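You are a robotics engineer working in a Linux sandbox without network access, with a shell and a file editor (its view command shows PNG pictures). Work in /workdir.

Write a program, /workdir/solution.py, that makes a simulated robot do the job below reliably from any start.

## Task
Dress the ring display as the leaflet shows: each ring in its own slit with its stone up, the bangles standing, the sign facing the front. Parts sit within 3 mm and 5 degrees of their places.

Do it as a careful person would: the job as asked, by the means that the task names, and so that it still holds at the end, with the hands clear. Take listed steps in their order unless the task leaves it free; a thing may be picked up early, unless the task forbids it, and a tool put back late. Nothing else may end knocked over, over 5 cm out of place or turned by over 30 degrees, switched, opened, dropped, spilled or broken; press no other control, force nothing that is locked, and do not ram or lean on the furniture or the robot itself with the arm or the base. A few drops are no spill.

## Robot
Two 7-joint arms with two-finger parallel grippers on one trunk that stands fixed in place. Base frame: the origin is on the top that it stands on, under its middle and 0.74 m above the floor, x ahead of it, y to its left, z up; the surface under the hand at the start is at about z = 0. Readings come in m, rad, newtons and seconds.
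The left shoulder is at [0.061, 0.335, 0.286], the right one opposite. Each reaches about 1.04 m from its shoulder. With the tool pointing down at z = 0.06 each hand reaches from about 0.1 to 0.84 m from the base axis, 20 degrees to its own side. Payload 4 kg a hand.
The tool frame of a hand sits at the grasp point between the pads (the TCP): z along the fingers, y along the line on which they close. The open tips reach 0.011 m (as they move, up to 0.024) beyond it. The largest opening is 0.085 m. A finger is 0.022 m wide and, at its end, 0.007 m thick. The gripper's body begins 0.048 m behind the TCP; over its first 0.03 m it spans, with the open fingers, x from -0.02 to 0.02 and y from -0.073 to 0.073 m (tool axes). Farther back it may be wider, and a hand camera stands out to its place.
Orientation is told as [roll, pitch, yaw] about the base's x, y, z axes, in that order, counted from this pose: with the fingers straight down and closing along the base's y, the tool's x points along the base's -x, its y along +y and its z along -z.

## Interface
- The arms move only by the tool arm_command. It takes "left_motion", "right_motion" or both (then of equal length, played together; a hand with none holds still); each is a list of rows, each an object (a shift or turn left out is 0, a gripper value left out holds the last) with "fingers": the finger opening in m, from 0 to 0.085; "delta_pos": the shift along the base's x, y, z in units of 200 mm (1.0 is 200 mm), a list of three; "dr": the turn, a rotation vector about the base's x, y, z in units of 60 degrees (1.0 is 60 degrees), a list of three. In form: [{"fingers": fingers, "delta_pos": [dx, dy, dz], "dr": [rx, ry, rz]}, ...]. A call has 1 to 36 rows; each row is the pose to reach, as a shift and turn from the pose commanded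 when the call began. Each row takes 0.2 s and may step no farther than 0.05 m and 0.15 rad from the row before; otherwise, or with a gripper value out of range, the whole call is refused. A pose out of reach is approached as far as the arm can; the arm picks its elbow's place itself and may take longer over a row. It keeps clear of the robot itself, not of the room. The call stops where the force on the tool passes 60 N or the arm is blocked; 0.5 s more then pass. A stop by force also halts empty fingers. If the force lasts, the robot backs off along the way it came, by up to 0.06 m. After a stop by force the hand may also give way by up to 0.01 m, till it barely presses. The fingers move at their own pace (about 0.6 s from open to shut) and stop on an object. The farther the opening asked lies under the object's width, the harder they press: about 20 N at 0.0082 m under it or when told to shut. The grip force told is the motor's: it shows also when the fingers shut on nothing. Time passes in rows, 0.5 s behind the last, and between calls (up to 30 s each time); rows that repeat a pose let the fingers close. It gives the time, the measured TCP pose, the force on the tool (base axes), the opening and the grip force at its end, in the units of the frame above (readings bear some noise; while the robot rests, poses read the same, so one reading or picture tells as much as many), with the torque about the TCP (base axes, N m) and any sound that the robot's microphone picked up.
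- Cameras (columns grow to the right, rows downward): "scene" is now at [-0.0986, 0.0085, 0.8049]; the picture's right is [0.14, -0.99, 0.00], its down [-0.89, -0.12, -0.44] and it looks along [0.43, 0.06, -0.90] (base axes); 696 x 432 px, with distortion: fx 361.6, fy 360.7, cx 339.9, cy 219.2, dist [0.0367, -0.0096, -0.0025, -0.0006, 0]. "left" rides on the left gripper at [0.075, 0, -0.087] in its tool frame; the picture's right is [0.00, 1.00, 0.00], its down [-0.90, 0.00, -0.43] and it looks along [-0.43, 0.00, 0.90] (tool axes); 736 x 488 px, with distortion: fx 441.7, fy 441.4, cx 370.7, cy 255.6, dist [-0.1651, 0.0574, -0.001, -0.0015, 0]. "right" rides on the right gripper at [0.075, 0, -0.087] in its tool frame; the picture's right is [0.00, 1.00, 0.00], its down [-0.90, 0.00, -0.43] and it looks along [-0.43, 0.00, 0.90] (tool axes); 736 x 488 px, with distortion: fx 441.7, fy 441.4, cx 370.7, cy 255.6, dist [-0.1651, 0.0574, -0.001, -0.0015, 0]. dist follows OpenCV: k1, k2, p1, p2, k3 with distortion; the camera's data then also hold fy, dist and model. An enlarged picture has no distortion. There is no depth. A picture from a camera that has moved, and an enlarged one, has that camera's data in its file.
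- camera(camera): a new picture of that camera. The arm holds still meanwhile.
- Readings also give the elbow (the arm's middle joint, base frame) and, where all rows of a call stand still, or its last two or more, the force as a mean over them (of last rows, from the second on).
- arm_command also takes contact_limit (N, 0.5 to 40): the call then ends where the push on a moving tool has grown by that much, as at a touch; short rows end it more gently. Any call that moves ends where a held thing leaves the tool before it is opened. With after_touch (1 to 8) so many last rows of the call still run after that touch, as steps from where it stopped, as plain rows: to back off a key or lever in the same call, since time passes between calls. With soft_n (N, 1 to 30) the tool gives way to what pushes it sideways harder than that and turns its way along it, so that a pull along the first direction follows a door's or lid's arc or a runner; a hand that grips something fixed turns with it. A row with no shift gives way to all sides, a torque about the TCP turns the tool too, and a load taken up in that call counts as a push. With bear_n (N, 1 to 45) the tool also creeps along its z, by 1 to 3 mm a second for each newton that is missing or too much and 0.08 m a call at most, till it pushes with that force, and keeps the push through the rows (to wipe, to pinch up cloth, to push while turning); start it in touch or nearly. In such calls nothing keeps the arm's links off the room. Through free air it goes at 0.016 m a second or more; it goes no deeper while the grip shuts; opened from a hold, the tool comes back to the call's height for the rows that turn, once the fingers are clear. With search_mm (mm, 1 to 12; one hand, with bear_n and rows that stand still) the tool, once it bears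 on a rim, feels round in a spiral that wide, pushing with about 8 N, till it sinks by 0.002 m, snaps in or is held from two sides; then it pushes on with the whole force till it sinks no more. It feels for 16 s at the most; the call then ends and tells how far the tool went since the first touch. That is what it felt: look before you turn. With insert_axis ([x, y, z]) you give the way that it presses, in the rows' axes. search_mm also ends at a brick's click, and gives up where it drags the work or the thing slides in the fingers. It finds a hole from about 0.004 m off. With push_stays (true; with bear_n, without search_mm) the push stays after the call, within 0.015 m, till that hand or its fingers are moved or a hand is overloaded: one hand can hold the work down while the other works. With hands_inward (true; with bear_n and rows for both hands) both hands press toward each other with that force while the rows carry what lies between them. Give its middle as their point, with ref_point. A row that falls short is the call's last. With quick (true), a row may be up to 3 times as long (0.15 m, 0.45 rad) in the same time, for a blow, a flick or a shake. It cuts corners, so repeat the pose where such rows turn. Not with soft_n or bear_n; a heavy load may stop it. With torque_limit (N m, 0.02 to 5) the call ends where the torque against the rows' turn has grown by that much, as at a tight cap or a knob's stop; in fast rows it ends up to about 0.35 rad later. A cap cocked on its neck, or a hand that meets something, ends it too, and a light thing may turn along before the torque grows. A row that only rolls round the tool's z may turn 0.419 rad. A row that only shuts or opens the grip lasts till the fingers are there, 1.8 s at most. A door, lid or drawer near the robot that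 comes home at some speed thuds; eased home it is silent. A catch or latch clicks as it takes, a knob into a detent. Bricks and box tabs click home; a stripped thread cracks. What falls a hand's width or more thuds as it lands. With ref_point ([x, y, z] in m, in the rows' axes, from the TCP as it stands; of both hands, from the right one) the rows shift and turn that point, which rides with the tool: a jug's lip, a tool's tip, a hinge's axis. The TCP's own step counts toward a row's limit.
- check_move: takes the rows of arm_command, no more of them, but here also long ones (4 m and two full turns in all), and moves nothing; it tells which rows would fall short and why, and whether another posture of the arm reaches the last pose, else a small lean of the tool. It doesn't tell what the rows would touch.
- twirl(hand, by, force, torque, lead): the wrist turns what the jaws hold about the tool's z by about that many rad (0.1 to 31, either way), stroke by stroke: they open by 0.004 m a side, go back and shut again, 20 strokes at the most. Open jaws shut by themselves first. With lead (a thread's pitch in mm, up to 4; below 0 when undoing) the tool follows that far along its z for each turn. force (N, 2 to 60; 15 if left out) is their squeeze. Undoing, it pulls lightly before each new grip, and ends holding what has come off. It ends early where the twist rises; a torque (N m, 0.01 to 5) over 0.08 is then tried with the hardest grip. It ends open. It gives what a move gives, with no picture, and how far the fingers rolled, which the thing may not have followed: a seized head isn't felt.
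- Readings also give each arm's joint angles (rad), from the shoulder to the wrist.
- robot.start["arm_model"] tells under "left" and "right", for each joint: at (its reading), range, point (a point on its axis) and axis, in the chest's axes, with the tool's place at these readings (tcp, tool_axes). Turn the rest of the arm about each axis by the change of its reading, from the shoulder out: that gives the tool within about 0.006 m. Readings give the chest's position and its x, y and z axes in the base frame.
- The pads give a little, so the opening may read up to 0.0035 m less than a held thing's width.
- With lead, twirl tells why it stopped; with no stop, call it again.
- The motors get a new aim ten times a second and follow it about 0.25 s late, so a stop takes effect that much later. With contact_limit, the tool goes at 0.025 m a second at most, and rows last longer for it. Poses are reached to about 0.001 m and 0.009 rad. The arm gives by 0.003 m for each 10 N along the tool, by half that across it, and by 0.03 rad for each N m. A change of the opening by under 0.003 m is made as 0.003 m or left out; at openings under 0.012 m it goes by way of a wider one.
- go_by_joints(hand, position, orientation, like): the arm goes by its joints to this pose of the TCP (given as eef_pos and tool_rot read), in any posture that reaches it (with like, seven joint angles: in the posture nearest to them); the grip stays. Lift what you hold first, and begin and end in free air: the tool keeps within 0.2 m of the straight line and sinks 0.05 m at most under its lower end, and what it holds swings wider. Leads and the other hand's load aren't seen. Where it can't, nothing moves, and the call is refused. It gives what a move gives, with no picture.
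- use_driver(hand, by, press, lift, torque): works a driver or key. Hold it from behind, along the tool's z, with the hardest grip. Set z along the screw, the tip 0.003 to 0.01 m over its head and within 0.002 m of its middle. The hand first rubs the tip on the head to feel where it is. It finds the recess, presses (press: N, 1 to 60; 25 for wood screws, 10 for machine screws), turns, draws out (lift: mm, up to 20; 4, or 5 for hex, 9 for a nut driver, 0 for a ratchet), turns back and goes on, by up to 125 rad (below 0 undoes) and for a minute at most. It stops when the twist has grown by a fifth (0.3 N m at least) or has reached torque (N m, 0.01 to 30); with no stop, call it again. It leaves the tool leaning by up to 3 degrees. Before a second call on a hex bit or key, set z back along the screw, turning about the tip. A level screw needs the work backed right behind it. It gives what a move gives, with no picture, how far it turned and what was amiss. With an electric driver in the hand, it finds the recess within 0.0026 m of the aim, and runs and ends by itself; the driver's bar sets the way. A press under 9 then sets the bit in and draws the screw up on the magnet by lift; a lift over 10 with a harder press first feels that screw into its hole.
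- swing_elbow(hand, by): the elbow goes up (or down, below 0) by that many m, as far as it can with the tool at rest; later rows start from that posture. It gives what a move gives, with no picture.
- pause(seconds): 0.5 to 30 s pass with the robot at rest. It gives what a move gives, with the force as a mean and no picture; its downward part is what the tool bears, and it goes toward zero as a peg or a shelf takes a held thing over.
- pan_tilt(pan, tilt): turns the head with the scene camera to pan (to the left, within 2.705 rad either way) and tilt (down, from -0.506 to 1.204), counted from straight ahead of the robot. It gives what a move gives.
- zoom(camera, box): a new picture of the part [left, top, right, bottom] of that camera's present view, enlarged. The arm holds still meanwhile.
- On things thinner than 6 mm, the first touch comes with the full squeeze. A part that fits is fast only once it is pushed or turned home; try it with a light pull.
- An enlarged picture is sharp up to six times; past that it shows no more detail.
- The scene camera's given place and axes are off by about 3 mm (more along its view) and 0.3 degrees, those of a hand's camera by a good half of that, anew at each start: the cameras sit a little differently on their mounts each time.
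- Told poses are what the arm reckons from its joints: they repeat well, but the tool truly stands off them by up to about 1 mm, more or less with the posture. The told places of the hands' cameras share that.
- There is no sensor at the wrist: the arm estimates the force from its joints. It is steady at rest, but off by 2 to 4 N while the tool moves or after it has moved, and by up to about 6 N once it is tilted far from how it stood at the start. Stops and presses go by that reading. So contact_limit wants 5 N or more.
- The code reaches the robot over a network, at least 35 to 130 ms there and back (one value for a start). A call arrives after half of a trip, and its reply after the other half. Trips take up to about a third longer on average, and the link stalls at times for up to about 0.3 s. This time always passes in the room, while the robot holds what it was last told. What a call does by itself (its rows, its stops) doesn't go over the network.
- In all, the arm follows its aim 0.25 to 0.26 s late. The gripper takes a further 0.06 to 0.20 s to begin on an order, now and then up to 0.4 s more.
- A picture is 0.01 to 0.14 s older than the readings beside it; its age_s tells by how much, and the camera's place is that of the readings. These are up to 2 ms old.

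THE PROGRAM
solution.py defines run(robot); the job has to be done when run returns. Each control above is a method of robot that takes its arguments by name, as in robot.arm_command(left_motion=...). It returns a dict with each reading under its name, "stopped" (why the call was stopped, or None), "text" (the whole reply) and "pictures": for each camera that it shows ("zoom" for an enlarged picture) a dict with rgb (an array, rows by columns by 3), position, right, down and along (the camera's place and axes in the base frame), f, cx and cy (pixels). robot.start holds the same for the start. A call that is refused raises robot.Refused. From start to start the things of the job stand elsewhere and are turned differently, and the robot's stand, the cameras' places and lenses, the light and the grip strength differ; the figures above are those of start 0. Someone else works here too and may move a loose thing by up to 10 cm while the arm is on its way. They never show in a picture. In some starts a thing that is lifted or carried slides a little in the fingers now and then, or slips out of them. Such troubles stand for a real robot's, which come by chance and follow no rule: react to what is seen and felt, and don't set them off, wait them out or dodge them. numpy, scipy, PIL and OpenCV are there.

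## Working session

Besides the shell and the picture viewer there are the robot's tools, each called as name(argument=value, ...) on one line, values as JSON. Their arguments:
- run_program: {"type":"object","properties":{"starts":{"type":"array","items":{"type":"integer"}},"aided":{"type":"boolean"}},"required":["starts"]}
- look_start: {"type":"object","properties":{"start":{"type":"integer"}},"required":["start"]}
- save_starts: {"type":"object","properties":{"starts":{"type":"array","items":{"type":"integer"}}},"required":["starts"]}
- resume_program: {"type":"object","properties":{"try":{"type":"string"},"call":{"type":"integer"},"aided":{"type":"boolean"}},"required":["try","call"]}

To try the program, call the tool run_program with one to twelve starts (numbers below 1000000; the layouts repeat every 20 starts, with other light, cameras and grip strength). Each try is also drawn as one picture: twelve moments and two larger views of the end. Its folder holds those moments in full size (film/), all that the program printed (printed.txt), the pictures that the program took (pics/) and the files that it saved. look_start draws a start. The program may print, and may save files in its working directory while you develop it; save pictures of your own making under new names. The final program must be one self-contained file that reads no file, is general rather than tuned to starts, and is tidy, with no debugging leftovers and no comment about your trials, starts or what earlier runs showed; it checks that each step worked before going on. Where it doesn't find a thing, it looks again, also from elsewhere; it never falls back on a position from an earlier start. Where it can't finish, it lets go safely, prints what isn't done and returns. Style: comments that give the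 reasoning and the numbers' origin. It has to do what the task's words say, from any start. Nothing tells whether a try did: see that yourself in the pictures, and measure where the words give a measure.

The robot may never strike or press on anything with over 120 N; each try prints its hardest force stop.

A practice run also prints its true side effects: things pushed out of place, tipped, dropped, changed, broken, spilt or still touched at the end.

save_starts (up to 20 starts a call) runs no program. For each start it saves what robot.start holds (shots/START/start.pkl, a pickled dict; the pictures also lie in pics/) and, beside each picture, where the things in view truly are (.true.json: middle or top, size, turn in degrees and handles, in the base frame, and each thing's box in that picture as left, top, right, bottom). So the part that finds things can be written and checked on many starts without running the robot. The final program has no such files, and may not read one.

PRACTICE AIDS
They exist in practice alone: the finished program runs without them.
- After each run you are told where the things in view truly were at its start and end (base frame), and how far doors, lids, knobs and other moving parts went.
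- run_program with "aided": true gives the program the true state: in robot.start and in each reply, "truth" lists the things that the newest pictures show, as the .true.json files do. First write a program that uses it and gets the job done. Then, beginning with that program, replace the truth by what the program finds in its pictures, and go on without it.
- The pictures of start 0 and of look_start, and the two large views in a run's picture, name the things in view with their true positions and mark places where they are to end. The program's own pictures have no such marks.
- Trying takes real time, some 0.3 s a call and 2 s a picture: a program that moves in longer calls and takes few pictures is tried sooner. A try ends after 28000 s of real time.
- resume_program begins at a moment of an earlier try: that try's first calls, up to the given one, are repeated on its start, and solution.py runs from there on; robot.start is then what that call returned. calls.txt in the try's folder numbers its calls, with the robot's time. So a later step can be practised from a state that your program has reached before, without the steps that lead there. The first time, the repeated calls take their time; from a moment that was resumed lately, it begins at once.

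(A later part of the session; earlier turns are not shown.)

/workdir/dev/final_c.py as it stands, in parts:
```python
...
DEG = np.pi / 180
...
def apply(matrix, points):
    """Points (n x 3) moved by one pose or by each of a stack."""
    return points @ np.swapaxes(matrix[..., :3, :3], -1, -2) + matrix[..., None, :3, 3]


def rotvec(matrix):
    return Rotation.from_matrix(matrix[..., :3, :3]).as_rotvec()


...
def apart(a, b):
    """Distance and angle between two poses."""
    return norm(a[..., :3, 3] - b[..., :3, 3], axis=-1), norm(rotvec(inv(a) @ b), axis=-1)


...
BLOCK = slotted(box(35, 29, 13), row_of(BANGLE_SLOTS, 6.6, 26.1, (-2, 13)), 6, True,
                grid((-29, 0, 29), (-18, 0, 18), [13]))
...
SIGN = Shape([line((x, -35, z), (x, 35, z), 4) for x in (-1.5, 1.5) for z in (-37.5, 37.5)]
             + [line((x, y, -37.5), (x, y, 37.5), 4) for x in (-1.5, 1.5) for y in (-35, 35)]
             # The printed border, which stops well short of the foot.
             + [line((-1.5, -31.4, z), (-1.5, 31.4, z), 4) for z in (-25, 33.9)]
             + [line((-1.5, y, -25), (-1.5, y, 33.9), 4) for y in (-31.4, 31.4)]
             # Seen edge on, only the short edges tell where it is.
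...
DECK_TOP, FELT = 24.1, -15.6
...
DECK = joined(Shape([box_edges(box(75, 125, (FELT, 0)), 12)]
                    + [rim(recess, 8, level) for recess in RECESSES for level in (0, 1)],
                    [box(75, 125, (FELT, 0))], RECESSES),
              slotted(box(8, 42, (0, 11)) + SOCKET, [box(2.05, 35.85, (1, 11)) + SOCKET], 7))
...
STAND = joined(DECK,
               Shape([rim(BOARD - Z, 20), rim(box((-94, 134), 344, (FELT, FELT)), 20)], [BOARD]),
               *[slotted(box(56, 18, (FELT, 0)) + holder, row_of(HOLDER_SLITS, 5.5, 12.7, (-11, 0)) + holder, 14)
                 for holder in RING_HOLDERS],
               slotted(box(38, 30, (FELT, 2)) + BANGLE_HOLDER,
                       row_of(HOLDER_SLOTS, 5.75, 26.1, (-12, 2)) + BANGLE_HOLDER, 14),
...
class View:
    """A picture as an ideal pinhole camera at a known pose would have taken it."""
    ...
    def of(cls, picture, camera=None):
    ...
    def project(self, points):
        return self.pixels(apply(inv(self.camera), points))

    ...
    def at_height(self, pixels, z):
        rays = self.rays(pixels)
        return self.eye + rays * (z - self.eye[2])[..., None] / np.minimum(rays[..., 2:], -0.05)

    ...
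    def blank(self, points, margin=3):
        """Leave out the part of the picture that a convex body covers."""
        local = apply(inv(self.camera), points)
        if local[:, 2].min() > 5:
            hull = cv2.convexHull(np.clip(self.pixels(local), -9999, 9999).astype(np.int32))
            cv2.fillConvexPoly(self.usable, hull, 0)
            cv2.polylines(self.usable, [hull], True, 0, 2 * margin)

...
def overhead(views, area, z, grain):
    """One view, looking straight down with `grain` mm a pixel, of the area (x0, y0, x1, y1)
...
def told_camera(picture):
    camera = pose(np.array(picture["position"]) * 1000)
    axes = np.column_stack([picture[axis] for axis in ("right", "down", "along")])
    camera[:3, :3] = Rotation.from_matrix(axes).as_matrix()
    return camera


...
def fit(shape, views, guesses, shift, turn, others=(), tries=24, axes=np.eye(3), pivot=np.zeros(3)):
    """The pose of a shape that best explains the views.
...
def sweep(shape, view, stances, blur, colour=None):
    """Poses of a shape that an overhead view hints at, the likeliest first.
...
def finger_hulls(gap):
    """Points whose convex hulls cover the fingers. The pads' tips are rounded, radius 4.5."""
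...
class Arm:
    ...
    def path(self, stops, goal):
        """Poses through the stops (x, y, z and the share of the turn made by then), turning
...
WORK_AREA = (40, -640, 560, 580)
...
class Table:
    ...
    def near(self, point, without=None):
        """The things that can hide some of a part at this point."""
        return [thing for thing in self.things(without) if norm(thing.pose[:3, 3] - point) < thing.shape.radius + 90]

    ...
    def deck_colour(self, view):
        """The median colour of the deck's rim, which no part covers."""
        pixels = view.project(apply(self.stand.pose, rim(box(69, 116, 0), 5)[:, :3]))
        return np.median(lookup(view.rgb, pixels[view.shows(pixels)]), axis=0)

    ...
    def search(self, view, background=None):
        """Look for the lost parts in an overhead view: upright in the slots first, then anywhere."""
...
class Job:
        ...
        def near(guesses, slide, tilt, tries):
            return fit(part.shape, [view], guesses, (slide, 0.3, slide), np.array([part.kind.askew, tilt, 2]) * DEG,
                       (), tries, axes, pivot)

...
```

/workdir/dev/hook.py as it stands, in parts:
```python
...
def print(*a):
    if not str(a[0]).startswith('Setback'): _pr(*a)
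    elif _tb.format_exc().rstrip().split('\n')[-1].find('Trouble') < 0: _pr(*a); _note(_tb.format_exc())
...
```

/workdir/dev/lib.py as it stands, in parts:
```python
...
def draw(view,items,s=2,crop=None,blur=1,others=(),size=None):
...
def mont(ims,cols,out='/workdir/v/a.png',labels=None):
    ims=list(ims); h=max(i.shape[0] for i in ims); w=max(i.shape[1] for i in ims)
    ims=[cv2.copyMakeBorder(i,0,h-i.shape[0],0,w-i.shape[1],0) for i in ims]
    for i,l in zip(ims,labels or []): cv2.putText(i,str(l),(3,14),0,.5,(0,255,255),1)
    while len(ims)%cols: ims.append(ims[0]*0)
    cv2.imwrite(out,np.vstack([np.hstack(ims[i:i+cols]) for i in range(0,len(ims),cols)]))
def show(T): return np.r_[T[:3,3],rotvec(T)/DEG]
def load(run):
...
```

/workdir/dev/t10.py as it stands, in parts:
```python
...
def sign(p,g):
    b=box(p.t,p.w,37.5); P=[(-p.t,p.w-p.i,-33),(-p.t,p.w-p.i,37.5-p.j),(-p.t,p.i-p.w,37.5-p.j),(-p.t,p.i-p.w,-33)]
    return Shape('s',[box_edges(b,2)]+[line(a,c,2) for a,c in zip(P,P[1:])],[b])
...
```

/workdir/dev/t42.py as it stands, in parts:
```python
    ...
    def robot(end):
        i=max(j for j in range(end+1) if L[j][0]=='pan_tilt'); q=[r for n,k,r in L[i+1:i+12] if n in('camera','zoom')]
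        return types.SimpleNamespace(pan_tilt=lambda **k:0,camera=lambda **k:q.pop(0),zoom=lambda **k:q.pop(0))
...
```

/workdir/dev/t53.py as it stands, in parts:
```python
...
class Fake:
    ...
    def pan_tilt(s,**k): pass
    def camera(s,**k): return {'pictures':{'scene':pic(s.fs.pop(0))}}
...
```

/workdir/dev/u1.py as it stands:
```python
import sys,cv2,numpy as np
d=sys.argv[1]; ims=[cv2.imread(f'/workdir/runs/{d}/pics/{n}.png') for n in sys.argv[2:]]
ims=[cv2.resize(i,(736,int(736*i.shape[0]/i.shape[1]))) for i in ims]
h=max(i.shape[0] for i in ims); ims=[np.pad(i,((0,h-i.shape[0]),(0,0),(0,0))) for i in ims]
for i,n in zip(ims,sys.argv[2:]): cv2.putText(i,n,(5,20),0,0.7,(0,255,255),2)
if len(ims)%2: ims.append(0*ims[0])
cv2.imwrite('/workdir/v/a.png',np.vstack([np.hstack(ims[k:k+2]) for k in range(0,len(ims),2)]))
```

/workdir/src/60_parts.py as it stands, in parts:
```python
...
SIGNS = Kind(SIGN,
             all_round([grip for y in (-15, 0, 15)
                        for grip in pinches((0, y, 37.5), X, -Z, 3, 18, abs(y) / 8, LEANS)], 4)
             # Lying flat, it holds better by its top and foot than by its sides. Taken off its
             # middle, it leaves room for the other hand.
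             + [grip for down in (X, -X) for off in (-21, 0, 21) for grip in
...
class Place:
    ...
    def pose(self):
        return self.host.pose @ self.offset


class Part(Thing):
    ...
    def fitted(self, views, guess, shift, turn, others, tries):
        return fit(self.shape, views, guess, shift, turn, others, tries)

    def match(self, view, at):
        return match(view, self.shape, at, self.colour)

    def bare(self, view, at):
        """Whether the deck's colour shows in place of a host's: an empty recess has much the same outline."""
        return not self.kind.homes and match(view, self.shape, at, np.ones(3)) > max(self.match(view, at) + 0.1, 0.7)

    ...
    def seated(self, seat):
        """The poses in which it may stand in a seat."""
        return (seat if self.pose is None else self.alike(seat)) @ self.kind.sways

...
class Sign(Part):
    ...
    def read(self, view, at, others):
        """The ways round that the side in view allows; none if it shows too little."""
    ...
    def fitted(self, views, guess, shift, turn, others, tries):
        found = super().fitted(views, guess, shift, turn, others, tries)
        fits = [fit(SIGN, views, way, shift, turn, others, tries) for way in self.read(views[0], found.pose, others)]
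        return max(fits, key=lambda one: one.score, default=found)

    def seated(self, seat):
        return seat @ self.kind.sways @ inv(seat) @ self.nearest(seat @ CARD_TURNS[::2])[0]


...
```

```bash
cd /workdir; cat > dev/pl.py <<'E'
from lib import *
import os
from PIL import Image
def pic(f):
    j=json.load(open(f[:-4]+'.json')); j['rgb']=np.array(Image.open(f).convert('RGB')); return j
def files(d,kind):
    return sorted([f for k in kind for f in glob.glob(f'/workdir/runs/{d}/pics/*_{k}.png')],key=num)
num=lambda f:int(os.path.basename(f).split('_')[0])
def table(d,placed=True):
    fs=files(d,['zoom'])[:8]; v=overhead([View.of(pic(f)) for f in fs],WORK_AREA,20,0.7); T=Table(None)
    f=fit(STAND,[v],sweep(DECK,v,pose(DECK_TOP*Z,np.arange(-45,46,5)[:,None]*DEG*Z),8)[:3],5,DEG)
    T.stand.pose=pose(v.at_height(v.project(f.pose[None,:3,3])[0],np.array(DECK_TOP)),rotvec(f.pose)*Z)
    if placed:
        for p in T.parts: p.pose=p.place.pose; p.done=True
    return T
def handview(T,d,n,gap=20):
    f=[f for f in files(d,['left','right']) if num(f)==n][0]; side=f[:-4].split('_')[-1]
    p0=pic(f'/workdir/runs/{d}/pics/000_{side}.png'); p=pic(f)
    M=pose((75,0,-87)); M[:3,:3]=Rotation.from_matrix(np.column_stack([(0,1,0),(-.9027,0,-.4303),(-.4303,0,.9027)])).as_matrix()
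    v=View.of(p); tool=v.camera@inv(M)
    for h in finger_hulls(gap): v.blank(apply(tool,h),3)
    others=[q for q in T.parts if q.pose is not None and apart(q.pose,tool)[0]<250]
    a=fit(STAND,[v],T.stand.pose,4,0.5*DEG,others,tries=50)
    v.camera=T.stand.pose@inv(a.pose)@v.camera
    c=files(d,[side])[1]; w=View.of(pic(c)); b=fit(STAND,[w],T.stand.pose,5,0.5*DEG,tries=50); w.camera=T.stand.pose@inv(b.pose)@w.camera
    v.white=T.deck_colour(w)
    return v,a,tool
def scene(T,d,n):
    fs=[f for f in files(d,['zoom']) if num(f)>n][:8]; v=overhead([View.of(pic(f)) for f in fs],WORK_AREA,20,0.7)
    f=fit(STAND,[v],T.stand.pose,5,DEG,[p for p in T.parts if p.pose is not None])
    v.camera=T.stand.pose@inv(f.pose)@v.camera; v=overhead([v],WORK_AREA,20,0.7); v.white=T.deck_colour(v); return v
Q=lambda f:'q%.2f c%.2f e%.2f s%.2f'%(f.quality,f.coverage,f.evenness,f.score)
E
cat > dev/u2.py <<'E'
from pl import *
d='046_start164'; T=table(d); sign=T.parts[-1]; block=T.parts[-4]; ims=[]; L=[]
for n in (790,795,817,838,875):
    v,a,tool=handview(T,d,n,22)
    others=T.near(sign.pose[:3,3],sign)
    f=sign.fitted([v],sign.pose,3,7*DEG,others,60)
    seat=sign.place.pose
    R=[fit(SIGN,[v],g,SIGNS.play[:3],np.array(SIGNS.play[3:])*DEG,others,12,seat[:3,:3]) for g in sign.seated(seat)]
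    print(n,'anchor',Q(a),'free',Q(f),show(inv(seat)@f.pose),'m%.2f'%sign.match(v,f.pose),'read',[show(inv(seat)@w)[3:] for w in sign.read(v,seat,others)])
    for r in R: print('    ',Q(r),show(inv(seat)@r.pose))
    ims.append(draw(v,[(SIGN,R[0].pose)],crop=30,others=others)); L.append(n)
v,a,tool=handview(T,d,666,22); o=T.near(block.pose[:3,3],block); o=[t for t in o if t is not sign]
f=fit(BLOCK,[v],block.pose,(0.6,0.6,0.02),np.array([.02,.02,.7])*DEG,o); print('block',Q(a),Q(f),show(inv(block.pose)@f.pose),block.match(v,f.pose)); ims.append(draw(v,[(BLOCK,f.pose)],crop=30,others=o))
mont(ims,3,labels=L)
E
cd dev; python u2.py
```

```text
790 anchor q0.56 c0.20 e1.00 s0.05 free q0.57 c0.41 e0.70 s0.10 [-3.22  1.44 -1.32  0.98 -4.77 -0.13] m0.68 read []
     q0.48 c0.42 e0.76 s0.01 [-2.79  0.19  0.   -0.01 -5.03 -0.08]
     q0.52 c0.42 e0.70 s0.09 [-2.94  0.21 -0.1   0.   -5.08  0.05]
     q0.20 c0.34 e0.06 s-0.04 [ 2.84  0.01 -0.1  -0.01  2.38  0.12]
     q0.18 c0.43 e0.79 s-0.06 [-25.74  -0.16  -0.14  -0.01 -39.95  -0.03]
795 anchor q0.56 c0.18 e1.00 s0.05 free q0.35 c0.47 e0.65 s0.02 [-1.42  1.7  -2.42 -3.44 -2.54 -0.89] m0.34 read []
     q0.30 c0.46 e0.71 s-0.03 [-1.95  0.6  -0.04  0.08 -2.29 -0.29]
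     q0.39 c0.47 e0.79 s0.04 [-3.03  0.16 -0.11  0.   -5.   -0.23]
     q0.23 c0.48 e0.77 s-0.09 [-0.33 -0.31 -0.16  0.02  1.03 -0.12]
     q0.13 c0.35 e0.38 s-0.06 [-25.42  -0.35  -0.14  -0.04 -42.29  -0.1 ]
817 anchor q0.57 c0.18 e1.00 s0.05 free q0.39 c0.47 e0.74 s0.04 [-1.8   1.38  1.02 -4.72 -1.26 -1.23] m0.39 read []
     q0.35 c0.47 e0.82 s0.01 [-1.47  0.81 -0.01 -0.01 -1.12 -0.27]
     q0.41 c0.47 e0.82 s0.05 [-3.11  0.32 -0.1  -0.06 -5.02 -0.1 ]
     q0.13 c0.51 e0.57 s-0.10 [ 1.04  0.18 -0.12  0.    4.59 -0.11]
     q0.15 c0.35 e0.53 s-0.06 [-25.48  -0.14  -0.14  -0.12 -42.56  -0.31]
838 anchor q0.57 c0.17 e1.00 s0.05 free q0.37 c0.47 e0.71 s0.03 [-1.5   1.57 -0.1  -4.88 -1.3  -1.3 ] m0.44 read []
     q0.32 c0.47 e0.79 s-0.01 [-1.47  0.68 -0.01  0.01 -1.16 -0.16]
     q0.39 c0.45 e0.77 s0.04 [-3.07  0.36 -0.1  -0.05 -4.96 -0.17]
     q0.14 c0.50 e0.50 s-0.09 [ 0.97  0.74 -0.11  0.    4.42 -0.2 ]
     q0.24 c0.42 e0.30 s-0.05 [-26.95  -0.29  -0.16  -0.   -40.1   -0.07]
875 anchor q0.60 c0.21 e1.00 s0.06 free q0.59 c0.28 e0.67 s0.08 [-2.33 -0.43 -0.85 -1.15 -4.43 -0.63] m0.37 read []
     q0.61 c0.20 e0.92 s0.00 [-2.39  0.14 -0.   -0.01 -4.58 -0.47]
     q0.63 c0.20 e0.90 s0.07 [-2.66  0.18 -0.08 -0.03 -4.85 -0.01]
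     q0.26 c0.40 e0.20 s-0.02 [ 1.55  0.35 -0.07 -0.    5.14 -0.1 ]
     q0.18 c0.39 e0.62 s-0.05 [-24.53  -0.56  -0.15  -0.01 -43.01  -0.02]
block q0.51 c0.22 e1.00 s0.05 q0.39 c0.81 e1.00 s0.07 [ 0.67  0.13 -0.    0.    0.    0.01] 0.5196828
```

View /workdir/v/a.png

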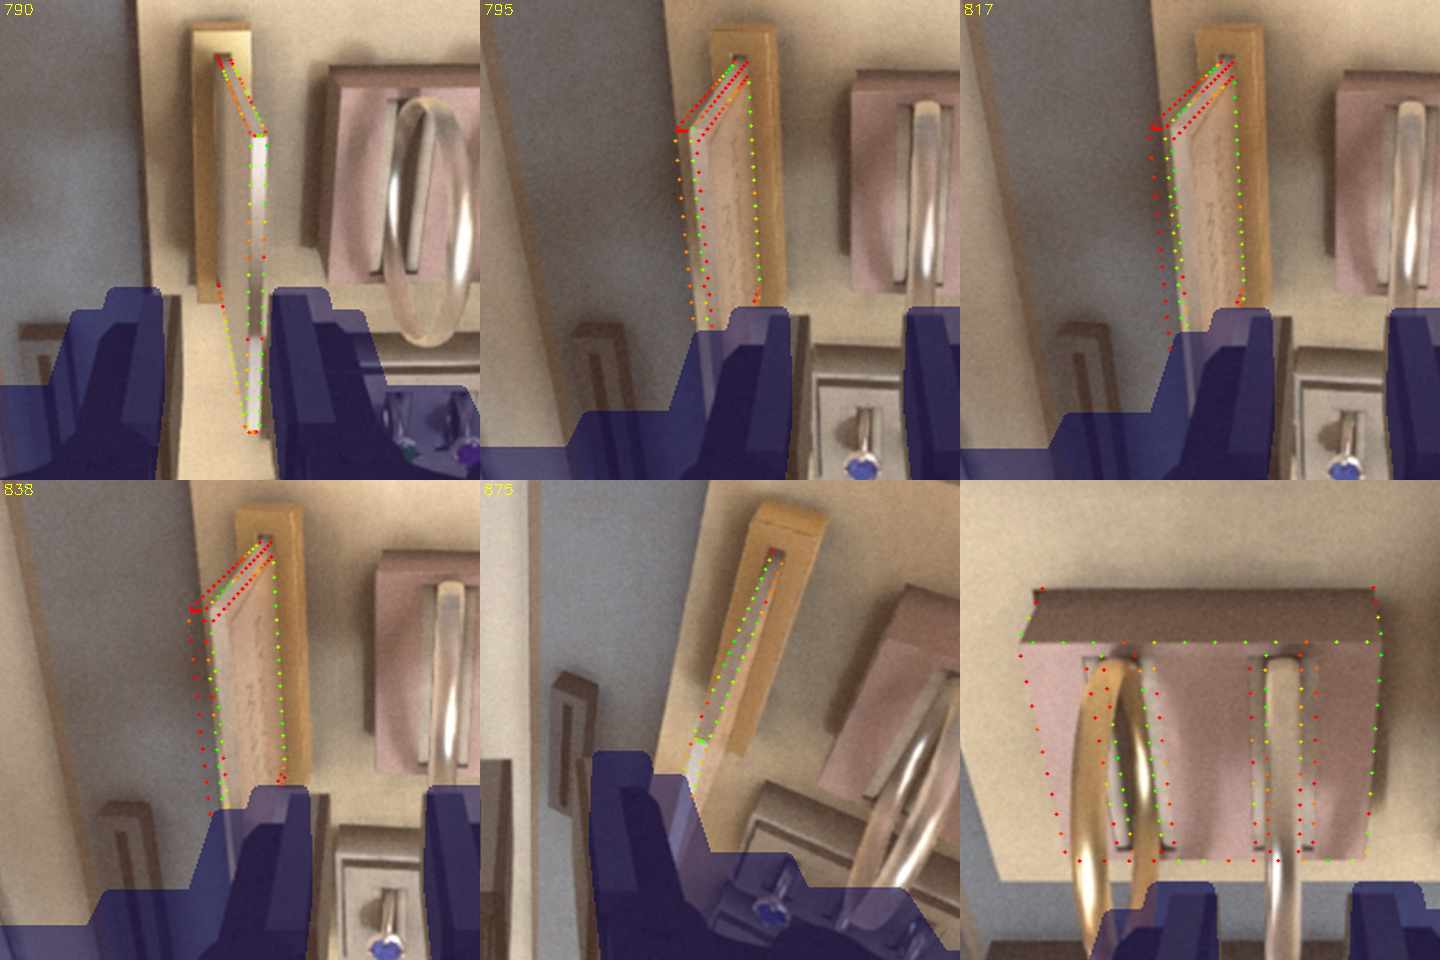

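```bash
cd /workdir; ls runs | awk -F_ '{print $1}' | uniq -c | tr '\n' ' '; echo; ls runs/*/events.txt | awk -F/ '{print $2}' | awk -F_ '{print $1}' | uniq -c | tr '\n' ' '; echo; f=$(ls runs/03[0-3]*/events.txt | head -1); head -40 $f | cut -c1-220
```

```text
      1 002       1 003       1 004       1 005       1 006       1 007       1 008       1 009       6 010       1 011       1 012       1 013       1 014       1 015       1 016       1 017       1 018       1 019       1 020       1 021       4 022       3 023       3 024       8 025      12 026       1 027      12 028      12 029       1 030       1 031       1 032       1 033      12 034      12 035       1 036       1 037       1 038       1 039       1 040       1 041       1 042       1 043       1 044       1 045      12 046 
      1 011       1 012       1 013       1 014       1 015       1 016       1 017       1 018       1 019       1 020       1 021       4 022       3 023       3 024       8 025      12 026       1 027      12 028       1 036       1 037       1 038       1 039       1 040       1 041       1 042       1 043       1 044       1 045 ls: cannot access 'runs/03[0-3]*/events.txt': No such file or directory
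```

```bash
cd /workdir; f=$(ls runs/028*/events.txt | head -1); sed -n 1,22p $f | cut -c1-200; cat > dev/u3.py <<'E'
import glob,re,numpy as np
for f in sorted(glob.glob('/workdir/runs/02[568]*/events.txt')):
    S={'left':{}, 'right':{}}; side=None; cur=None
    for l in open(f):
        m=re.search(r'anchor (\w+) (\w+) q(\S+) c(\S+)',l)
        if m:
            side=m[1]; S[side].setdefault('a',[]).append(float(m[3])) if float(m[4])>0.08 else 0
        m=re.search(r'(PUT|TAKE) (\w+)',l)
        if m: cur=l
        m=re.search(r'host d .* q(\S+) c(\S+)',l)
        if m and float(m[2])>.1: S[side].setdefault('pad' if 'ring' in cur else 'block' if 'bangle' in cur else 'frame',[]).append(float(m[1]))
        m=re.search(r'see (\w+)( ring| bangle)? .*\*q(\S+) c',l)
        if m: S[side].setdefault('s'+(m[2] or m[1]).strip(),[]).append(float(m[3]))
    for s in S:
        if 'a' in S[s]: print(f.split('/')[3][9:],s[0],'a0 %.2f amed %.2f amin %.2f'%(S[s]['a'][0],np.median(S[s]['a']),min(S[s]['a'])),' '.join('%s %.2f'%(k,min(v)) for k,v in sorted(S[s].items()) if k!='a'))
E
python dev/u3.py | sort -k6 | awk 'NR<=22 || NR>56'
```

```text
   2    3.4   swing  [0.1379, 0.3051, 0.699]
   7   15.2   swing  [0.189, -0.336, 0.686]
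  21   26.4 SURVEY (262.5 41.7 24.1|0.0 0.0 0.1) frame (155.5 233.1 17.1|-2.9 -8.3 16.5); frame (175.9 360.5 17.9|-0.0 1.7 147.2); pad (371.8 220.6 17.5|-1.0 -0.5 24.4); pad (412.6 316.1 15.1|4.8 -6.7
  28   48.9   calibrate left q0.84 c1.00 s0.53 [ 76.4  -0.7 -89.3]
  28   48.9   anchor left True q0.79 c0.36 s0.16 bias [-5.4 -8.5  0.3]
  38   65.9   calibrate right q0.81 c1.00 s0.51 [ 73.8   1.5 -85.5]
  38   65.9   anchor right True q0.77 c0.36 s0.15 bias [-5.4 -8.4 -0. ]
  38   65.9 TAKE frame (155.5 233.1 17.1|-2.9 -8.3 16.5) right w45 c0.0 C1 tool (154.8 234.1 40.2|2.9 -3.7 -164.1) -> (251.2 124.7 51.5|0.0 -12.0 -179.9) 
  43   72.2   anchor right True q0.72 c0.14 s0.05 bias [-5.5 -8.2  0.3]
  43   72.2   see frame (156.0 233.5 17.6|-2.9 -9.2 16.2) *q0.68 c0.79 s0.30 m0.98  T [162 242  18] tilt 9
  47   75.1   see frame (155.9 233.5 17.5|-2.6 -9.1 16.0) *q0.65 c1.53 s0.53 m0.99  T [162 242  18] tilt 9
  49   80.1   grasp gap 45.1 err (0.3 0.1 -1.0|0.1 0.1 0.2)
  51   82.8 PUT frame (155.4 233.0 61.3|-2.4 -9.1 15.8) right w45 c0.0 C1 tool (154.7 233.9 85.4|2.4 -2.8 -164.7) -> (251.7 124.7 52.5|-0.0 -11.9 -179.9) 
  58   88.3   anchor right True q0.67 c0.10 s0.04 bias [-5.3 -8.   0.1]
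  58   88.3   load d (-0.3 0.0 -0.3|-0.0 0.7 0.2) *q0.49 c0.72 s0.13 / q0.49 c0.72 s0.14 off (-0.2 0.4 16.7|0.1 0.6 0.6)T [254 133  46] tilt 0
  60   92.8   touch F [-2.   0.8  2.6] off (0.1 0.2 0.2|0.1 0.3 0.0)
  60   92.8   release off (0.1 0.2 0.2|0.1 0.3 0.0) F [-2.   0.8  2.6]
  64   97.7   anchor right True q0.69 c0.12 s0.04 bias [-5.5 -8.1  0.3]
  64   97.7   see frame (248.2 124.4 28.6|0.0 0.0 -0.1) q0.54 c0.77 s0.18 / q0.54 c0.77 s0.18 m0.91 DONE off (-0.1 -0.2 0.0|0.0 0.0 -0.2) T [254 133  30] tilt 0
  64   97.7 TAKE frame (175.9 360.5 17.9|-0.0 1.7 147.2) right w45 c0.0 C4 tool (177.8 359.3 40.9|-0.0 -10.3 147.2) -> (251.4 57.7 51.5|0.0 -12.0 -179.9) 
  69  102.3   anchor right False q0.13 c0.02 s0.00 bias [-5.5 -8.1  0.3]
  69  102.3   see frame (176.7 361.1 18.0|-0.1 0.5 148.1) q0.50 c0.73 s0.14 / *q0.50 c0.73 s0.14 m0.50  T [182 369  19] tilt 0
46 r a0 0.74 amed 0.52 amin 0.47 frame 0.28 sframe 0.50 spad 0.65 ssign 0.43
58 r a0 0.74 amed 0.63 amin 0.44 block 0.45 frame 0.37 pad 0.51 sbangle 0.42 sblock 0.64 sframe 0.55 spad 0.64 sring 0.32 ssign 0.54
72 r a0 0.78 amed 0.65 amin 0.53 block 0.45 frame 0.36 sbangle 0.42 sblock 0.59 sframe 0.56 spad 0.69 ssign 0.57
53 r a0 0.75 amed 0.65 amin 0.56 frame 0.34 sframe 0.47 spad 0.58
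45 r a0 0.77 amed 0.66 amin 0.43 block 0.46 frame 0.45 sbangle 0.43 sblock 0.58 sframe 0.49 spad 0.70 ssign 0.55
44 r a0 0.77 amed 0.66 amin 0.46 block 0.49 frame 0.43 pad 0.56 sbangle 0.54 sblock 0.67 sframe 0.49 spad 0.74 sring 0.34 ssign 0.59
68 r a0 0.77 amed 0.66 amin 0.51 block 0.44 frame 0.47 pad 0.54 sbangle 0.38 sblock 0.66 sframe 0.47 spad 0.66 sring 0.48 ssign 0.52
80 l a0 0.74 amed 0.67 amin 0.43 block 0.45 pad 0.50 sbangle 0.42 sblock 0.67 sring 0.35 ssign 0.46
46 l a0 0.77 amed 0.67 amin 0.45 block 0.42 frame 0.37 pad 0.46 sbangle 0.42 sblock 0.69 sframe 0.45 spad 0.66 sring 0.36 ssign 0.52
55 l a0 0.77 amed 0.67 amin 0.46 block 0.44 frame 0.35 pad 0.53 sbangle 0.44 sblock 0.62 spad 0.70 sring 0.34 ssign 0.43
82 r a0 0.75 amed 0.67 amin 0.52 frame 0.39 pad 0.49 sframe 0.45 spad 0.69 sring 0.33
56 l a0 0.75 amed 0.67 amin 0.52 frame 0.40 pad 0.48 sframe 0.55 spad 0.67 sring 0.26
48 r a0 0.77 amed 0.67 amin 0.57 frame 0.45 pad 0.50 sframe 0.47 spad 0.68 sring 0.31
50 l a0 0.74 amed 0.68 amin 0.51 block 0.44 pad 0.49 sbangle 0.44 sblock 0.74 sframe 0.62 sring 0.29 ssign 0.54
52 r a0 0.74 amed 0.68 amin 0.55 block 0.49 frame 0.42 sbangle 0.43 sblock 0.65 sframe 0.56 spad 0.72 ssign 0.60
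84 r a0 0.77 amed 0.69 amin 0.43 block 0.46 frame 0.50 pad 0.52 sbangle 0.37 sblock 0.70 sframe 0.57 spad 0.70 sring 0.38 ssign 0.58
66 l a0 0.76 amed 0.69 amin 0.46 block 0.42 frame 0.44 pad 0.50 sbangle 0.49 sblock 0.66 sframe 0.57 spad 0.67 sring 0.40 ssign 0.58
70 l a0 0.77 amed 0.69 amin 0.48 block 0.48 frame 0.42 pad 0.47 sbangle 0.47 sblock 0.75 sframe 0.59 spad 0.72 sring 0.34 ssign 0.54
65 l a0 0.75 amed 0.69 amin 0.51 pad 0.49 sframe 0.58 sring 0.36
58 l a0 0.77 amed 0.69 amin 0.54 pad 0.53 sring 0.34
54 r a0 0.78 amed 0.69 amin 0.57 block 0.54 frame 0.55 sbangle 0.49 sblock 0.68 sframe 0.52 spad 0.74 ssign 0.62
57 r a0 0.80 amed 0.69 amin 0.58 frame 0.44 sframe 0.56 spad 0.68
69 r a0 0.79 amed 0.75 amin 0.69 frame 0.48 pad 0.57 sframe 0.59 spad 0.71 sring 0.40
50 r a0 0.77 amed 0.75 amin 0.72 frame 0.53 sframe 0.65 spad 0.77
68 l a0 0.79 amed 0.76 amin 0.54 frame 0.48 pad 0.51 sblock 0.72 spad 0.73 sring 0.34
47 r a0 0.78 amed 0.76 amin 0.56 frame 0.49 sframe 0.49 spad 0.76 sring 0.39
83 l a0 0.81 amed 0.76 amin 0.64 pad 0.55 sring 0.40
82 l a0 0.82 amed 0.77 amin 0.50 block 0.52 frame 0.46 pad 0.55 sbangle 0.54 sblock 0.72 spad 0.77 sring 0.32 ssign 0.65
51 r a0 0.81 amed 0.77 amin 0.73 sframe 0.63
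66 r a0 0.79 amed 0.78 amin 0.76 sframe 0.60
```

```bash
cd /workdir; cat > dev/u4.py <<'E'
from pl import *
def one(d):
    T=table(d); P=T.parts; fs=files(d,['left','right'])[2:]; out=[]
    # early pictures: pads, block, bangles and sign are not on the deck yet
    for f in fs[:8]:
        for p in P: p.pose=None
        v,a,tool=handview(T,d,num(f),50)
        if a.quality<.45 or a.coverage<.1: continue
        for p in P[:4]+P[-4:-3]+P[-1:]: p.pose=p.place.pose
        for p in (P[1],P[3],P[-4]):
            g=fit(p.shape,[v],p.pose,(0.6,0.6,0.02),np.array([.02,.02,.7])*DEG,[T.stand]+([P[1]] if p is P[3] else []))
            if g.coverage>.3 and p is not P[1] or num(f)==num(fs[0]): out.append((p.name,g.quality,p.bare(v,g.pose)))
        s=P[-1]; g=max([fit(SIGN,[v],x,SIGNS.play[:3],np.array(SIGNS.play[3:])*DEG,[T.stand],12) for x in s.seated(s.place.pose)],key=lambda g:g.score); h=fit(SIGN,[v],s.pose,3,7*DEG,[T.stand],60)
        if g.coverage>.15: out.append(('sign',g.quality,h.quality))
    return out
if __name__=='__main__':
    from multiprocessing import Pool
    R=sum(Pool(4).map(one,[os.path.basename(x) for x in sorted(glob.glob('/workdir/runs/046*'))]),[])
    for n in ('frame','pad','block','sign'):
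        q=np.array([r[1:] for r in R if r[0]==n],float); print(n,len(q),np.percentile(q[:,0],(50,90,100)),q[:,1].mean(),np.percentile(q[:,1],(90,100)))
E
cd dev; time python u4.py; cat ../runs/046_start166/printed.txt; grep -vn "arm_command$\|camera$\|pause$\|check_move$\|zoom$" ../runs/046_start166/calls.txt | head -40
```

```text
frame 12 [0.35 0.36 0.36] 1.0 [1. 1.]
pad 67 [0.06 0.17 0.2 ] 0.8507462686567164 [1. 1.]
block 25 [0.08 0.1  0.12] 0.88 [1. 1.]
sign 24 [0.47 0.53 0.55] 0.4986324106498056 [0.55 0.57]
Setback: the orange ring has slid in the fingers.
Setback: the pink ring has slid in the fingers.
Setback: the pink ring did not go in.
Setback: the pink ring did not go in.
Setback: the black ring has slid in the fingers.
Setback: the right arm stopped short: stopped in row 9 (right hand): the force on the tool passed its limit at 65 N (the readings are from after the stop); the commanded pose is now the measured one.
The display is dressed.
4:4 10.1 s go_by_joints
6:6 12.7 s swing_elbow
9:9 22.7 s go_by_joints
10:10 23.8 s pan_tilt
22:22 46.2 s go_by_joints
30:30 58.4 s go_by_joints
32:32 62.4 s go_by_joints
40:40 74.7 s go_by_joints
41:41 78.0 s go_by_joints
70:70 112.6 s go_by_joints
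71:71 115.8 s go_by_joints
101:101 153.6 s go_by_joints
102:102 156.8 s go_by_joints
217:217 288.6 s swing_elbow
233:233 308.9 s swing_elbow
251:251 331.4 s swing_elbow
295:295 390.8 s swing_elbow
319:319 422.4 s swing_elbow
334:334 441.2 s swing_elbow
349:349 463.4 s go_by_joints
356:356 477.0 s go_by_joints
365:365 494.8 s go_by_joints
366:366 496.0 s pan_tilt
376:376 507.3 s go_by_joints
384:384 517.0 s swing_elbow
400:400 538.1 s go_by_joints
417:417 558.9 s swing_elbow
420:420 567.4 s go_by_joints
449:449 602.9 s swing_elbow
463:463 622.2 s swing_elbow
470:470 633.0 s swing_elbow
525:525 707.2 s swing_elbow
659:659 872.8 s go_by_joints
660:660 873.9 s pan_tilt
real	2m39.036s
user	4m46.623s
sys	0m7.325s
```

```bash
cd /workdir; sed -n 325,420p runs/046_start166/calls.txt | sed 's/arm_command/A/;s/check_move/C/;s/ s / /' | tr '\n' ';'; echo; ls runs/046_start166/pics | grep png | sort -n | sed 's/.png//g' | grep -v zoom | awk -F_ '$1>330 && $1<520 {printf "%s ", $0}'; ls runs/046_start166/film; ls runs/046_start166
```

```text
325 431.8 C;326 432.8 A;327 433.9 pause;328 434.1 camera;329 436.4 A;330 437.7 A;331 439.1 A;332 439.9 A;333 440.0 C;334 441.2 swing_elbow;335 443.6 A;336 444.7 pause;337 444.9 camera;338 446.2 A;339 447.3 pause;340 447.4 camera;341 448.6 C;342 452.2 A;343 454.8 A;344 455.9 pause;345 456.1 camera;346 457.3 A;347 458.4 pause;348 458.6 camera;349 463.4 go_by_joints;350 463.5 C;351 466.3 A;352 468.7 A;353 468.9 C;354 471.3 A;355 473.9 A;356 477.0 go_by_joints;357 477.2 C;358 479.2 A;359 481.9 A;360 484.5 A;361 485.9 A;362 486.1 C;363 488.9 A;364 491.5 A;365 494.8 go_by_joints;366 496.0 pan_tilt;367 496.1 camera;368 496.2 zoom;369 496.4 zoom;370 496.5 zoom;371 496.6 zoom;372 496.8 zoom;373 496.9 zoom;374 497.0 zoom;375 497.2 zoom;376 507.3 go_by_joints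;377 507.5 C;378 509.9 A;379 512.1 A;380 513.3 A;381 514.5 pause;382 514.6 camera;383 515.2 C;384 517.0 swing_elbow;385 518.2 A;386 519.3 pause;387 519.4 camera;388 522.3 A;389 523.2 A;390 524.4 A;391 525.8 A;392 526.9 A;393 527.1 C;394 530.3 A;395 531.5 pause;396 531.6 camera;397 532.9 A;398 534.0 pause;399 534.1 camera;400 538.1 go_by_joints;401 538.3 C;402 541.1 A;403 543.8 A;404 544.6 A;405 545.7 pause;406 545.8 camera;407 546.5 C;408 547.3 A;409 548.5 pause;410 548.6 camera;411 550.9 A;412 551.7 A;413 553.0 A;414 555.4 A;415 556.8 A;416 557.0 C;417 558.9 swing_elbow;418 561.5 A;419 564.2 A;420 567.4 go_by_joints;
335_left 346_left 349_left 355_left 363_left 367_left 376_left 379_left 385_left 388_left 408_scene 423_right 428_right 438_right 441_right 448_left 452_left 467_left 470_left 477_left 482_left 486_left 496_left 499_left 506_left 513_left 518_left 00_0s.png
01_49s.png
02_87s.png
03_113s.png
04_159s.png
05_222s.png
06_308s.png
07_429s.png
08_582s.png
09_682s.png
10_799s.png
11_875s.png
calls.txt
film
film.png
pics
printed.txt
solution.py
```

```bash
cd /workdir; cat src/80_planner.py src/40_gripper.py
```

```text
# ---------------------------------------------------------------- choosing grips

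DETOUR = 14     # the cost of having to take a part twice; a plain grip and put cost about 3


@dataclass
class Plan:
    """How an arm takes a part and where it brings it: to a place, or to the other hand's grip."""
    arm: Arm
    grip: Grip
    goal: np.ndarray        # the part's pose there
    cost: float
    place: Place = None
    next_grip: Grip = None


def hand_room(tools, gap, obstacles):
    """The room round a hand at these poses. It is taken 2 mm back, since it may well end
    near the ground, but not near a wall."""
    return clearance(placed_boxes(tools @ pose(-2 * Z), hand_boxes(gap)), obstacles, 5)


def opening(tool, width, obstacles):
    """As wide an opening round a part as its neighbours allow."""
    gaps = [min(width + 2 * spare, OPEN) for spare in (6, 5, 4, 3, 2)]
    rooms = [hand_room(tool[None], gap, obstacles)[0] for gap in gaps]
    return next(gap for gap, room in zip(gaps, rooms) if room > min(2.5, rooms[-1] - 0.4))


class Planner:
    def __init__(self, table, arms):
        self.table, self.arms = table, arms

    def rate(self, part, poses, grips, steepest=45 * DEG):
        """The cost of each arm's holding the part at each pose by each grip; inf where it cannot."""
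        tools = (poses[:, None] @ np.array([grip.tool for grip in grips])).reshape(-1, 4, 4)
        widths = np.tile([grip.width for grip in grips], len(poses))
        lean = angle_between(tools[:, :3, 2], -Z)
        costs = np.full((len(self.arms), len(tools)), np.inf)
        upright = lean < steepest
        if upright.any():
            costs[:, upright] = [arm.effort(tools[upright]) + (lean[upright] / (15 * DEG)) ** 2 for arm in self.arms]
        obstacles, possible = self.table.obstacles(part), np.isfinite(costs).any(0)
        for width in set(widths[possible]):
            which = possible & (widths == width)
            room = hand_room(tools[which], width + 4, obstacles)
            costs[:, which] += np.where(room > 1 - part.daring, 1.5 * (5 - room), np.inf)
        return costs.reshape(len(self.arms), len(poses), len(grips))

    def plan(self, part):
        """The best way on for a part: to its place, else to the other hand, else to a refuge, else None."""
        holding = [arm.load is part for arm in self.arms]
        if any(holding):
            arm = self.arms[holding.index(True)]
            grips, taking = [Grip(inv(arm.hold), arm.gap)], np.where(holding, 0, np.inf)[:, None]
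        else:
            grips = [self.table.suited(part, grip) for grip in part.kind.grips]
            # An arm that is at work goes on, unless the other does clearly better.
            taking = (self.rate(part, part.pose[None], grips)[:, 0] + [grip.cost for grip in grips]
                      + [[2 * arm.parked] for arm in self.arms])
            best = np.argsort(taking.min(0))[:min(np.isfinite(taking).any(0).sum(), 80)]
            grips, taking = [grips[index] for index in best], taking[:, best]
        if not grips:
            return None
        plans = [self.direct(part, grips, taking, [part.place])] if self.table.ready(part) else []
        if plans and plans[0] and plans[0].cost < DETOUR:
            return plans[0]
        if plans:
            plans.append(self.handover(part, grips, taking))
        plans.append(self.direct(part, grips, taking, self.refuges(part)))
        return min(filter(None, plans), key=lambda plan: plan.cost, default=None)

    def direct(self, part, grips, taking, places):
        if not places:
            return None
        turns = part.kind.turns
        goals = np.vstack([nudged(place.pose, place.drop * Z) @ turns for place in places])
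        costs = self.rate(part, goals, grips) + taking[:, None]
        costs += np.repeat([place.cost for place in places], len(turns))[:, None]
        # A bangle keeps the side up that it came with, if that is easy.
        costs += np.minimum(angle_between(goals[:, :3, 2], Z) / (4 * DEG), 3)[:, None]
        if np.isinf(costs).all():
            return None
        arm, goal, grip = np.unravel_index(costs.argmin(), costs.shape)
        return Plan(self.arms[arm], grips[grip], goals[goal], costs.min(), places[goal // len(turns)])

    def handover(self, part, grips, taking):
        seconds = [grip for grip in part.kind.grips if not grip.flat and grip.cost < 8]
        goals = nudged(part.place.pose, part.place.drop * Z) @ part.kind.turns
        putting = self.rate(part, goals, seconds).min(1) + [grip.cost for grip in seconds]
        ways = [np.array([grip.tool[:3, 2] for grip in some]) for some in (grips, seconds)]
        # The hands meet in a V of about a right angle.
        spread = (angle_between(ways[0][:, None], ways[1]) - np.pi / 2) / (30 * DEG)
        costs = taking[:, :, None] + putting[::-1, None] + np.where(abs(spread) < 1, 2 * spread ** 2, np.inf)
        for rank in np.argsort(costs, axis=None)[:min(np.isfinite(costs).sum(), 300)]:
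            giver, first, second = np.unravel_index(rank, costs.shape)
            meeting = self.meeting(part, giver, grips[first], seconds[second])
            if meeting is not None:
                return Plan(self.arms[giver], grips[first], meeting, costs.flat[rank] + DETOUR, None, seconds[second])
        return None

    def meeting(self, part, giver, first, second):
        """A pose in the air at which one hand can take the part from the other, or None.
        The hands form a V, each leaning toward its own side."""
        ways = first.tool[:3, 2], second.tool[:3, 2]
        hands = [placed_boxes(grip.tool, hand_boxes(grip.width + 9)) for grip in (first, second)]
        if clearance(hands[0][None], hands[1], 5)[0] < 2.5:
            return None
        up, left = -unit(ways[0] + ways[1]), unit(ways[1] - ways[0]) * np.sign(self.arms[giver].shoulder[1])
        level = np.eye(4)
        level[:3, :3] = [np.cross(left, up), left, up]
        poses = np.array([pose((x, y, z), turn * DEG * Z) @ level for x in (260, 310, 360) for y in (-70, 0, 70)
                          for z in (90, 120, 160, 200) for turn in (-25, 0, 25)])
        costs = self.rate(part, poses, [first, second], 65 * DEG)
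        costs = costs[giver, :, 0] + costs[1 - giver, :, 1] + poses[:, 2, 3] / 40
        # Both hands need room to come and go.
        obstacles = self.table.obstacles(part)
        for grip in (first, second):
            costs[clearance(placed_boxes(poses @ grip.tool, hand_boxes(OPEN)), obstacles, 20) < 15] = np.inf
        return poses[costs.argmin()] if np.isfinite(costs).any() else None

    def open_spots(self, part):
        """The points on the felt that have most room round them."""
        spots = apply(self.table.stand.pose, grid(range(-50, 101, 25), range(-300, 301, 25), [FELT]))
        room = clearance(placed_boxes(pose(spots + 3 * Z), box(1, 1, 1)[None]), self.table.clutter(part), 110)
        room -= 0.03 * norm(spots[:, :2] - HUB, axis=1)
        return spots[np.argsort(-room)[:3]]

    def refuges(self, part):
        """Where a part can wait: in a free slot of its holder, or lying in the open on the felt."""
        stand = self.table.stand
        slots = [replace(seat, cost=DETOUR) for seat in self.table.seats(part)
                 if seat.host is stand and part.kind.homes and seat is not part.place]
        spots = [inv(stand.pose) @ pose(spot) @ rest for spot in self.open_spots(part) for rest in part.kind.rests]
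        return slots + [Place(stand, spot, cost=2 * DETOUR) for spot in spots
                        if self.table.vacant(part, stand.pose @ spot)]
# ---------------------------------------------------------------- gripper

OPEN = 85
DOWN = pose(turn=np.pi * Y)     # fingers down, closing along y, the camera toward the robot

# Tool frame: the body, its flange, the cable plug, the two cameras and the wrist.
HAND_BOXES = np.array([box(20, 42, (-95, -48)), box(36, 36, (-355, -95)), box((-60, -35), 16, (-125, -80)),
                       box((55, 98), 19, (-117, -78)), box((35, 78), 47, (-165, -130))])


def tip(gap):
    """How far the fingertips reach beyond the TCP: they swing on links 57.5 long."""
    return np.sqrt(57.5 ** 2 - (gap / 2 - 5.7) ** 2) - 33


def mirrored(boxes):
    return np.array(list(boxes) + [np.sort(a_box * (1, -1, 1), axis=0) for a_box in boxes])


def finger_boxes(gap):
    """Both fingers: the pad, its backing, and the links, which widen toward the body."""
    y, z = gap / 2, tip(gap)
    return mirrored([box(11, (y, y + 7.4), (z - 38, z)),
                     box(8, (y + 7, y + 13.5), (z - 42, z - 6)),
                     box(14, (y, y + 22), (z - 50, z - 34)),
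                     box(15, (y, y + 33), (z - 62, z - 42)),
                     box(17, (y, y + 45 - gap / 6), (z - 75, z - 54)),
                     box(20, (12, 66 + gap / 12), (-85, -48 - gap / 20))])


def hand_boxes(gap):
    return np.vstack([finger_boxes(gap), HAND_BOXES])


def finger_hulls(gap):
    """Points whose convex hulls cover the fingers. The pads' tips are rounded, radius 4.5."""
    boxes = finger_boxes(gap)
    pads = boxes[:, 1, 2] == tip(gap)
    return [corners(a_box) for a_box in boxes[~pads]] + [
        np.vstack([corners(pad + [(inset, 0, 0), (-inset, 0, -back)]) for inset, back in ((0, 4), (1.2, 1.2), (4, 0))])
        for pad in boxes[pads]]


def finger_outline(gap):
    """The edges of the pads that stand against the background in the hand's own camera."""
    inner, outer, end, edges = gap / 2 - 0.15, gap / 2 + 6.5, tip(gap), []
    for side in (1, -1):
        # The tip's corner is rounded.
        right, left = sorted((side * (inner + 1.3), side * (outer - 1)))
        edges += [line((6.5, right, end - 4.5), (6.5, left, end - 4.5), 0.5, 4.5),
                  line((11, side * outer, end - 12), (11, side * outer, end - 4), 2),
                  line((-10.6, side * inner, end - 30), (-10.6, side * inner, end - 5), 2),
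                  line((-7, side * inner, end), (7, side * inner, end), 1.5)]
    return Shape(edges, finger_boxes(gap), opaque=())
```

```bash
cd /workdir; python dev/u1.py 046_start166 379_left 388_left 441_right 452_left; cd dev; python - <<'E'
from pl import *
M=pose((75,0,-87)); M[:3,:3]=Rotation.from_matrix(np.column_stack([(0,1,0),(-.9027,0,-.4303),(-.4303,0,.9027)])).as_matrix()
for f in files('046_start166',['left','right']):
    if 360<num(f)<460:
        t=told_camera(pic(f))@inv(M); print(os.path.basename(f),t[:3,3].round(),'z',t[:3,2].round(2),'x',t[:3,0].round(2))
E
```

```text
363_left.png [ 216. -154.  124.] z [-0.03  0.   -1.  ] x [ 1.   -0.   -0.03]
367_left.png [ 215. -183.   71.] z [ 0.   -0.03 -1.  ] x [ 1.   -0.01  0.  ]
376_left.png [220.  12. 108.] z [ 0. -0. -1.] x [ 1.   -0.01  0.  ]
379_left.png [220.  17.  98.] z [-0. -0. -1.] x [ 1.   -0.01 -0.  ]
385_left.png [366.  17. 138.] z [ 0.   -0.75 -0.66] x [-0.    0.66 -0.75]
388_left.png [361.   9. 131.] z [ 0.   -0.75 -0.66] x [-0.    0.66 -0.75]
423_right.png [293. 216. 124.] z [-0. -0. -1.] x [-0.34  0.94  0.  ]
428_right.png [319. 226.  49.] z [-0.  0. -1.] x [-0.05  1.    0.  ]
438_right.png [363.  40. 219.] z [ 0.    0.72 -0.7 ] x [0.   0.7  0.72]
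441_right.png [358.  48. 213.] z [ 0.    0.72 -0.69] x [0.   0.69 0.72]
448_left.png [331. 110. 252.] z [ 0.01 -0.73 -0.68] x [-0.04  0.68 -0.73]
452_left.png [361.  97. 240.] z [-0.04 -0.71 -0.71] x [-0.04  0.71 -0.7 ]
```

View /workdir/v/a.png

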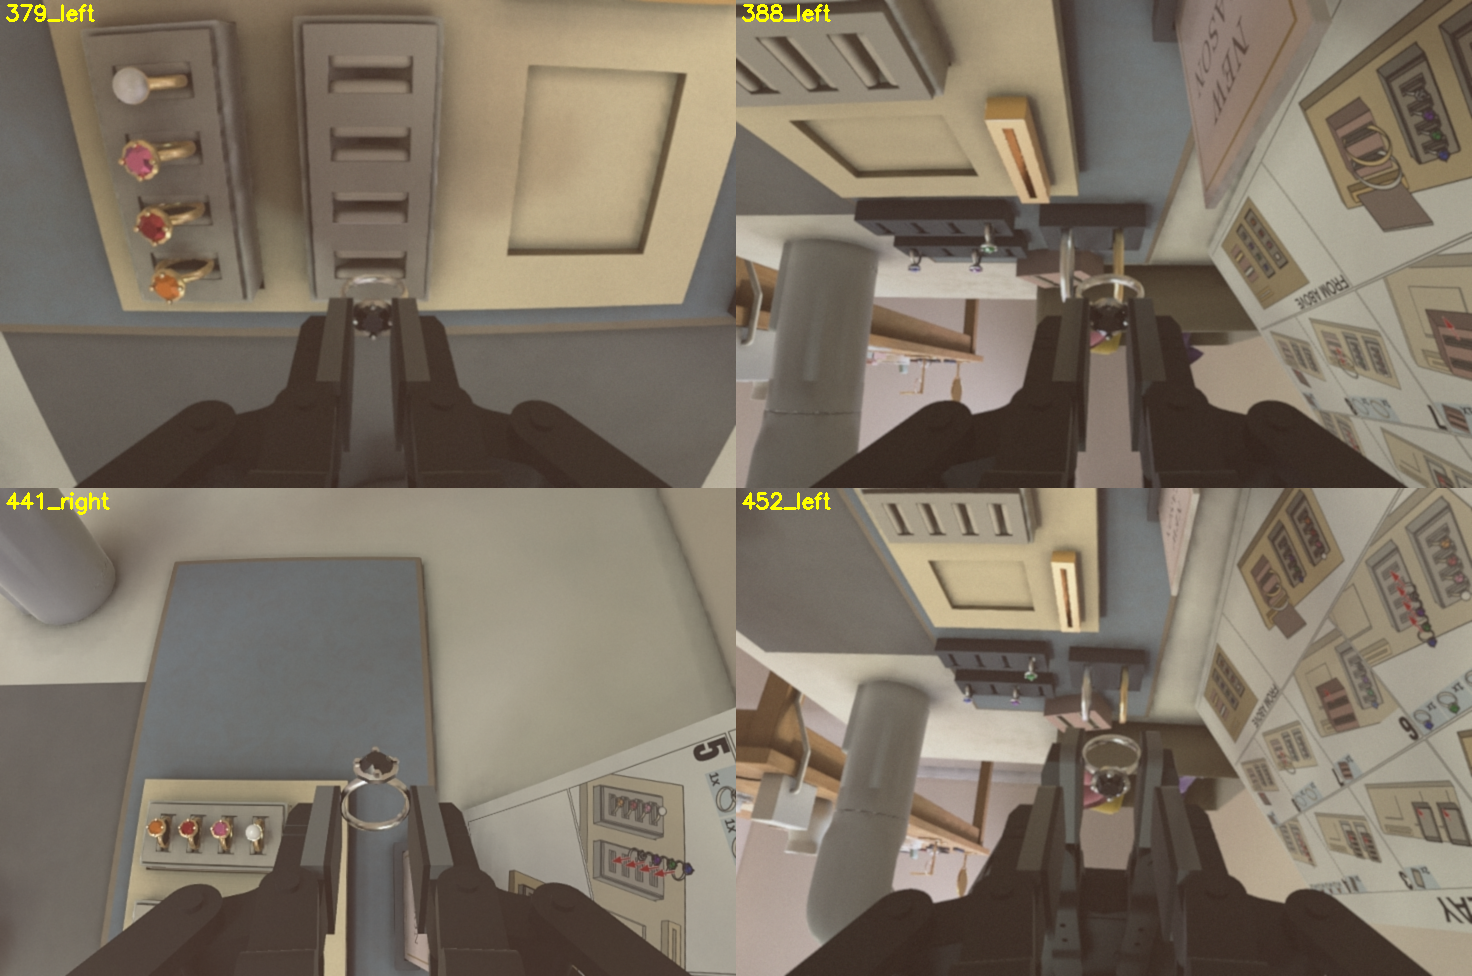

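```bash
cd /workdir; cat > solution.py <<'E'
def run(robot):
    print(robot.start["text"][:1500])
    robot.camera(camera="scene"); robot.camera(camera="left"); robot.camera(camera="right")
    robot.pan_tilt(pan=-0.2, tilt=0.8); robot.camera(camera="scene")
E
```

```text
(no output)
```

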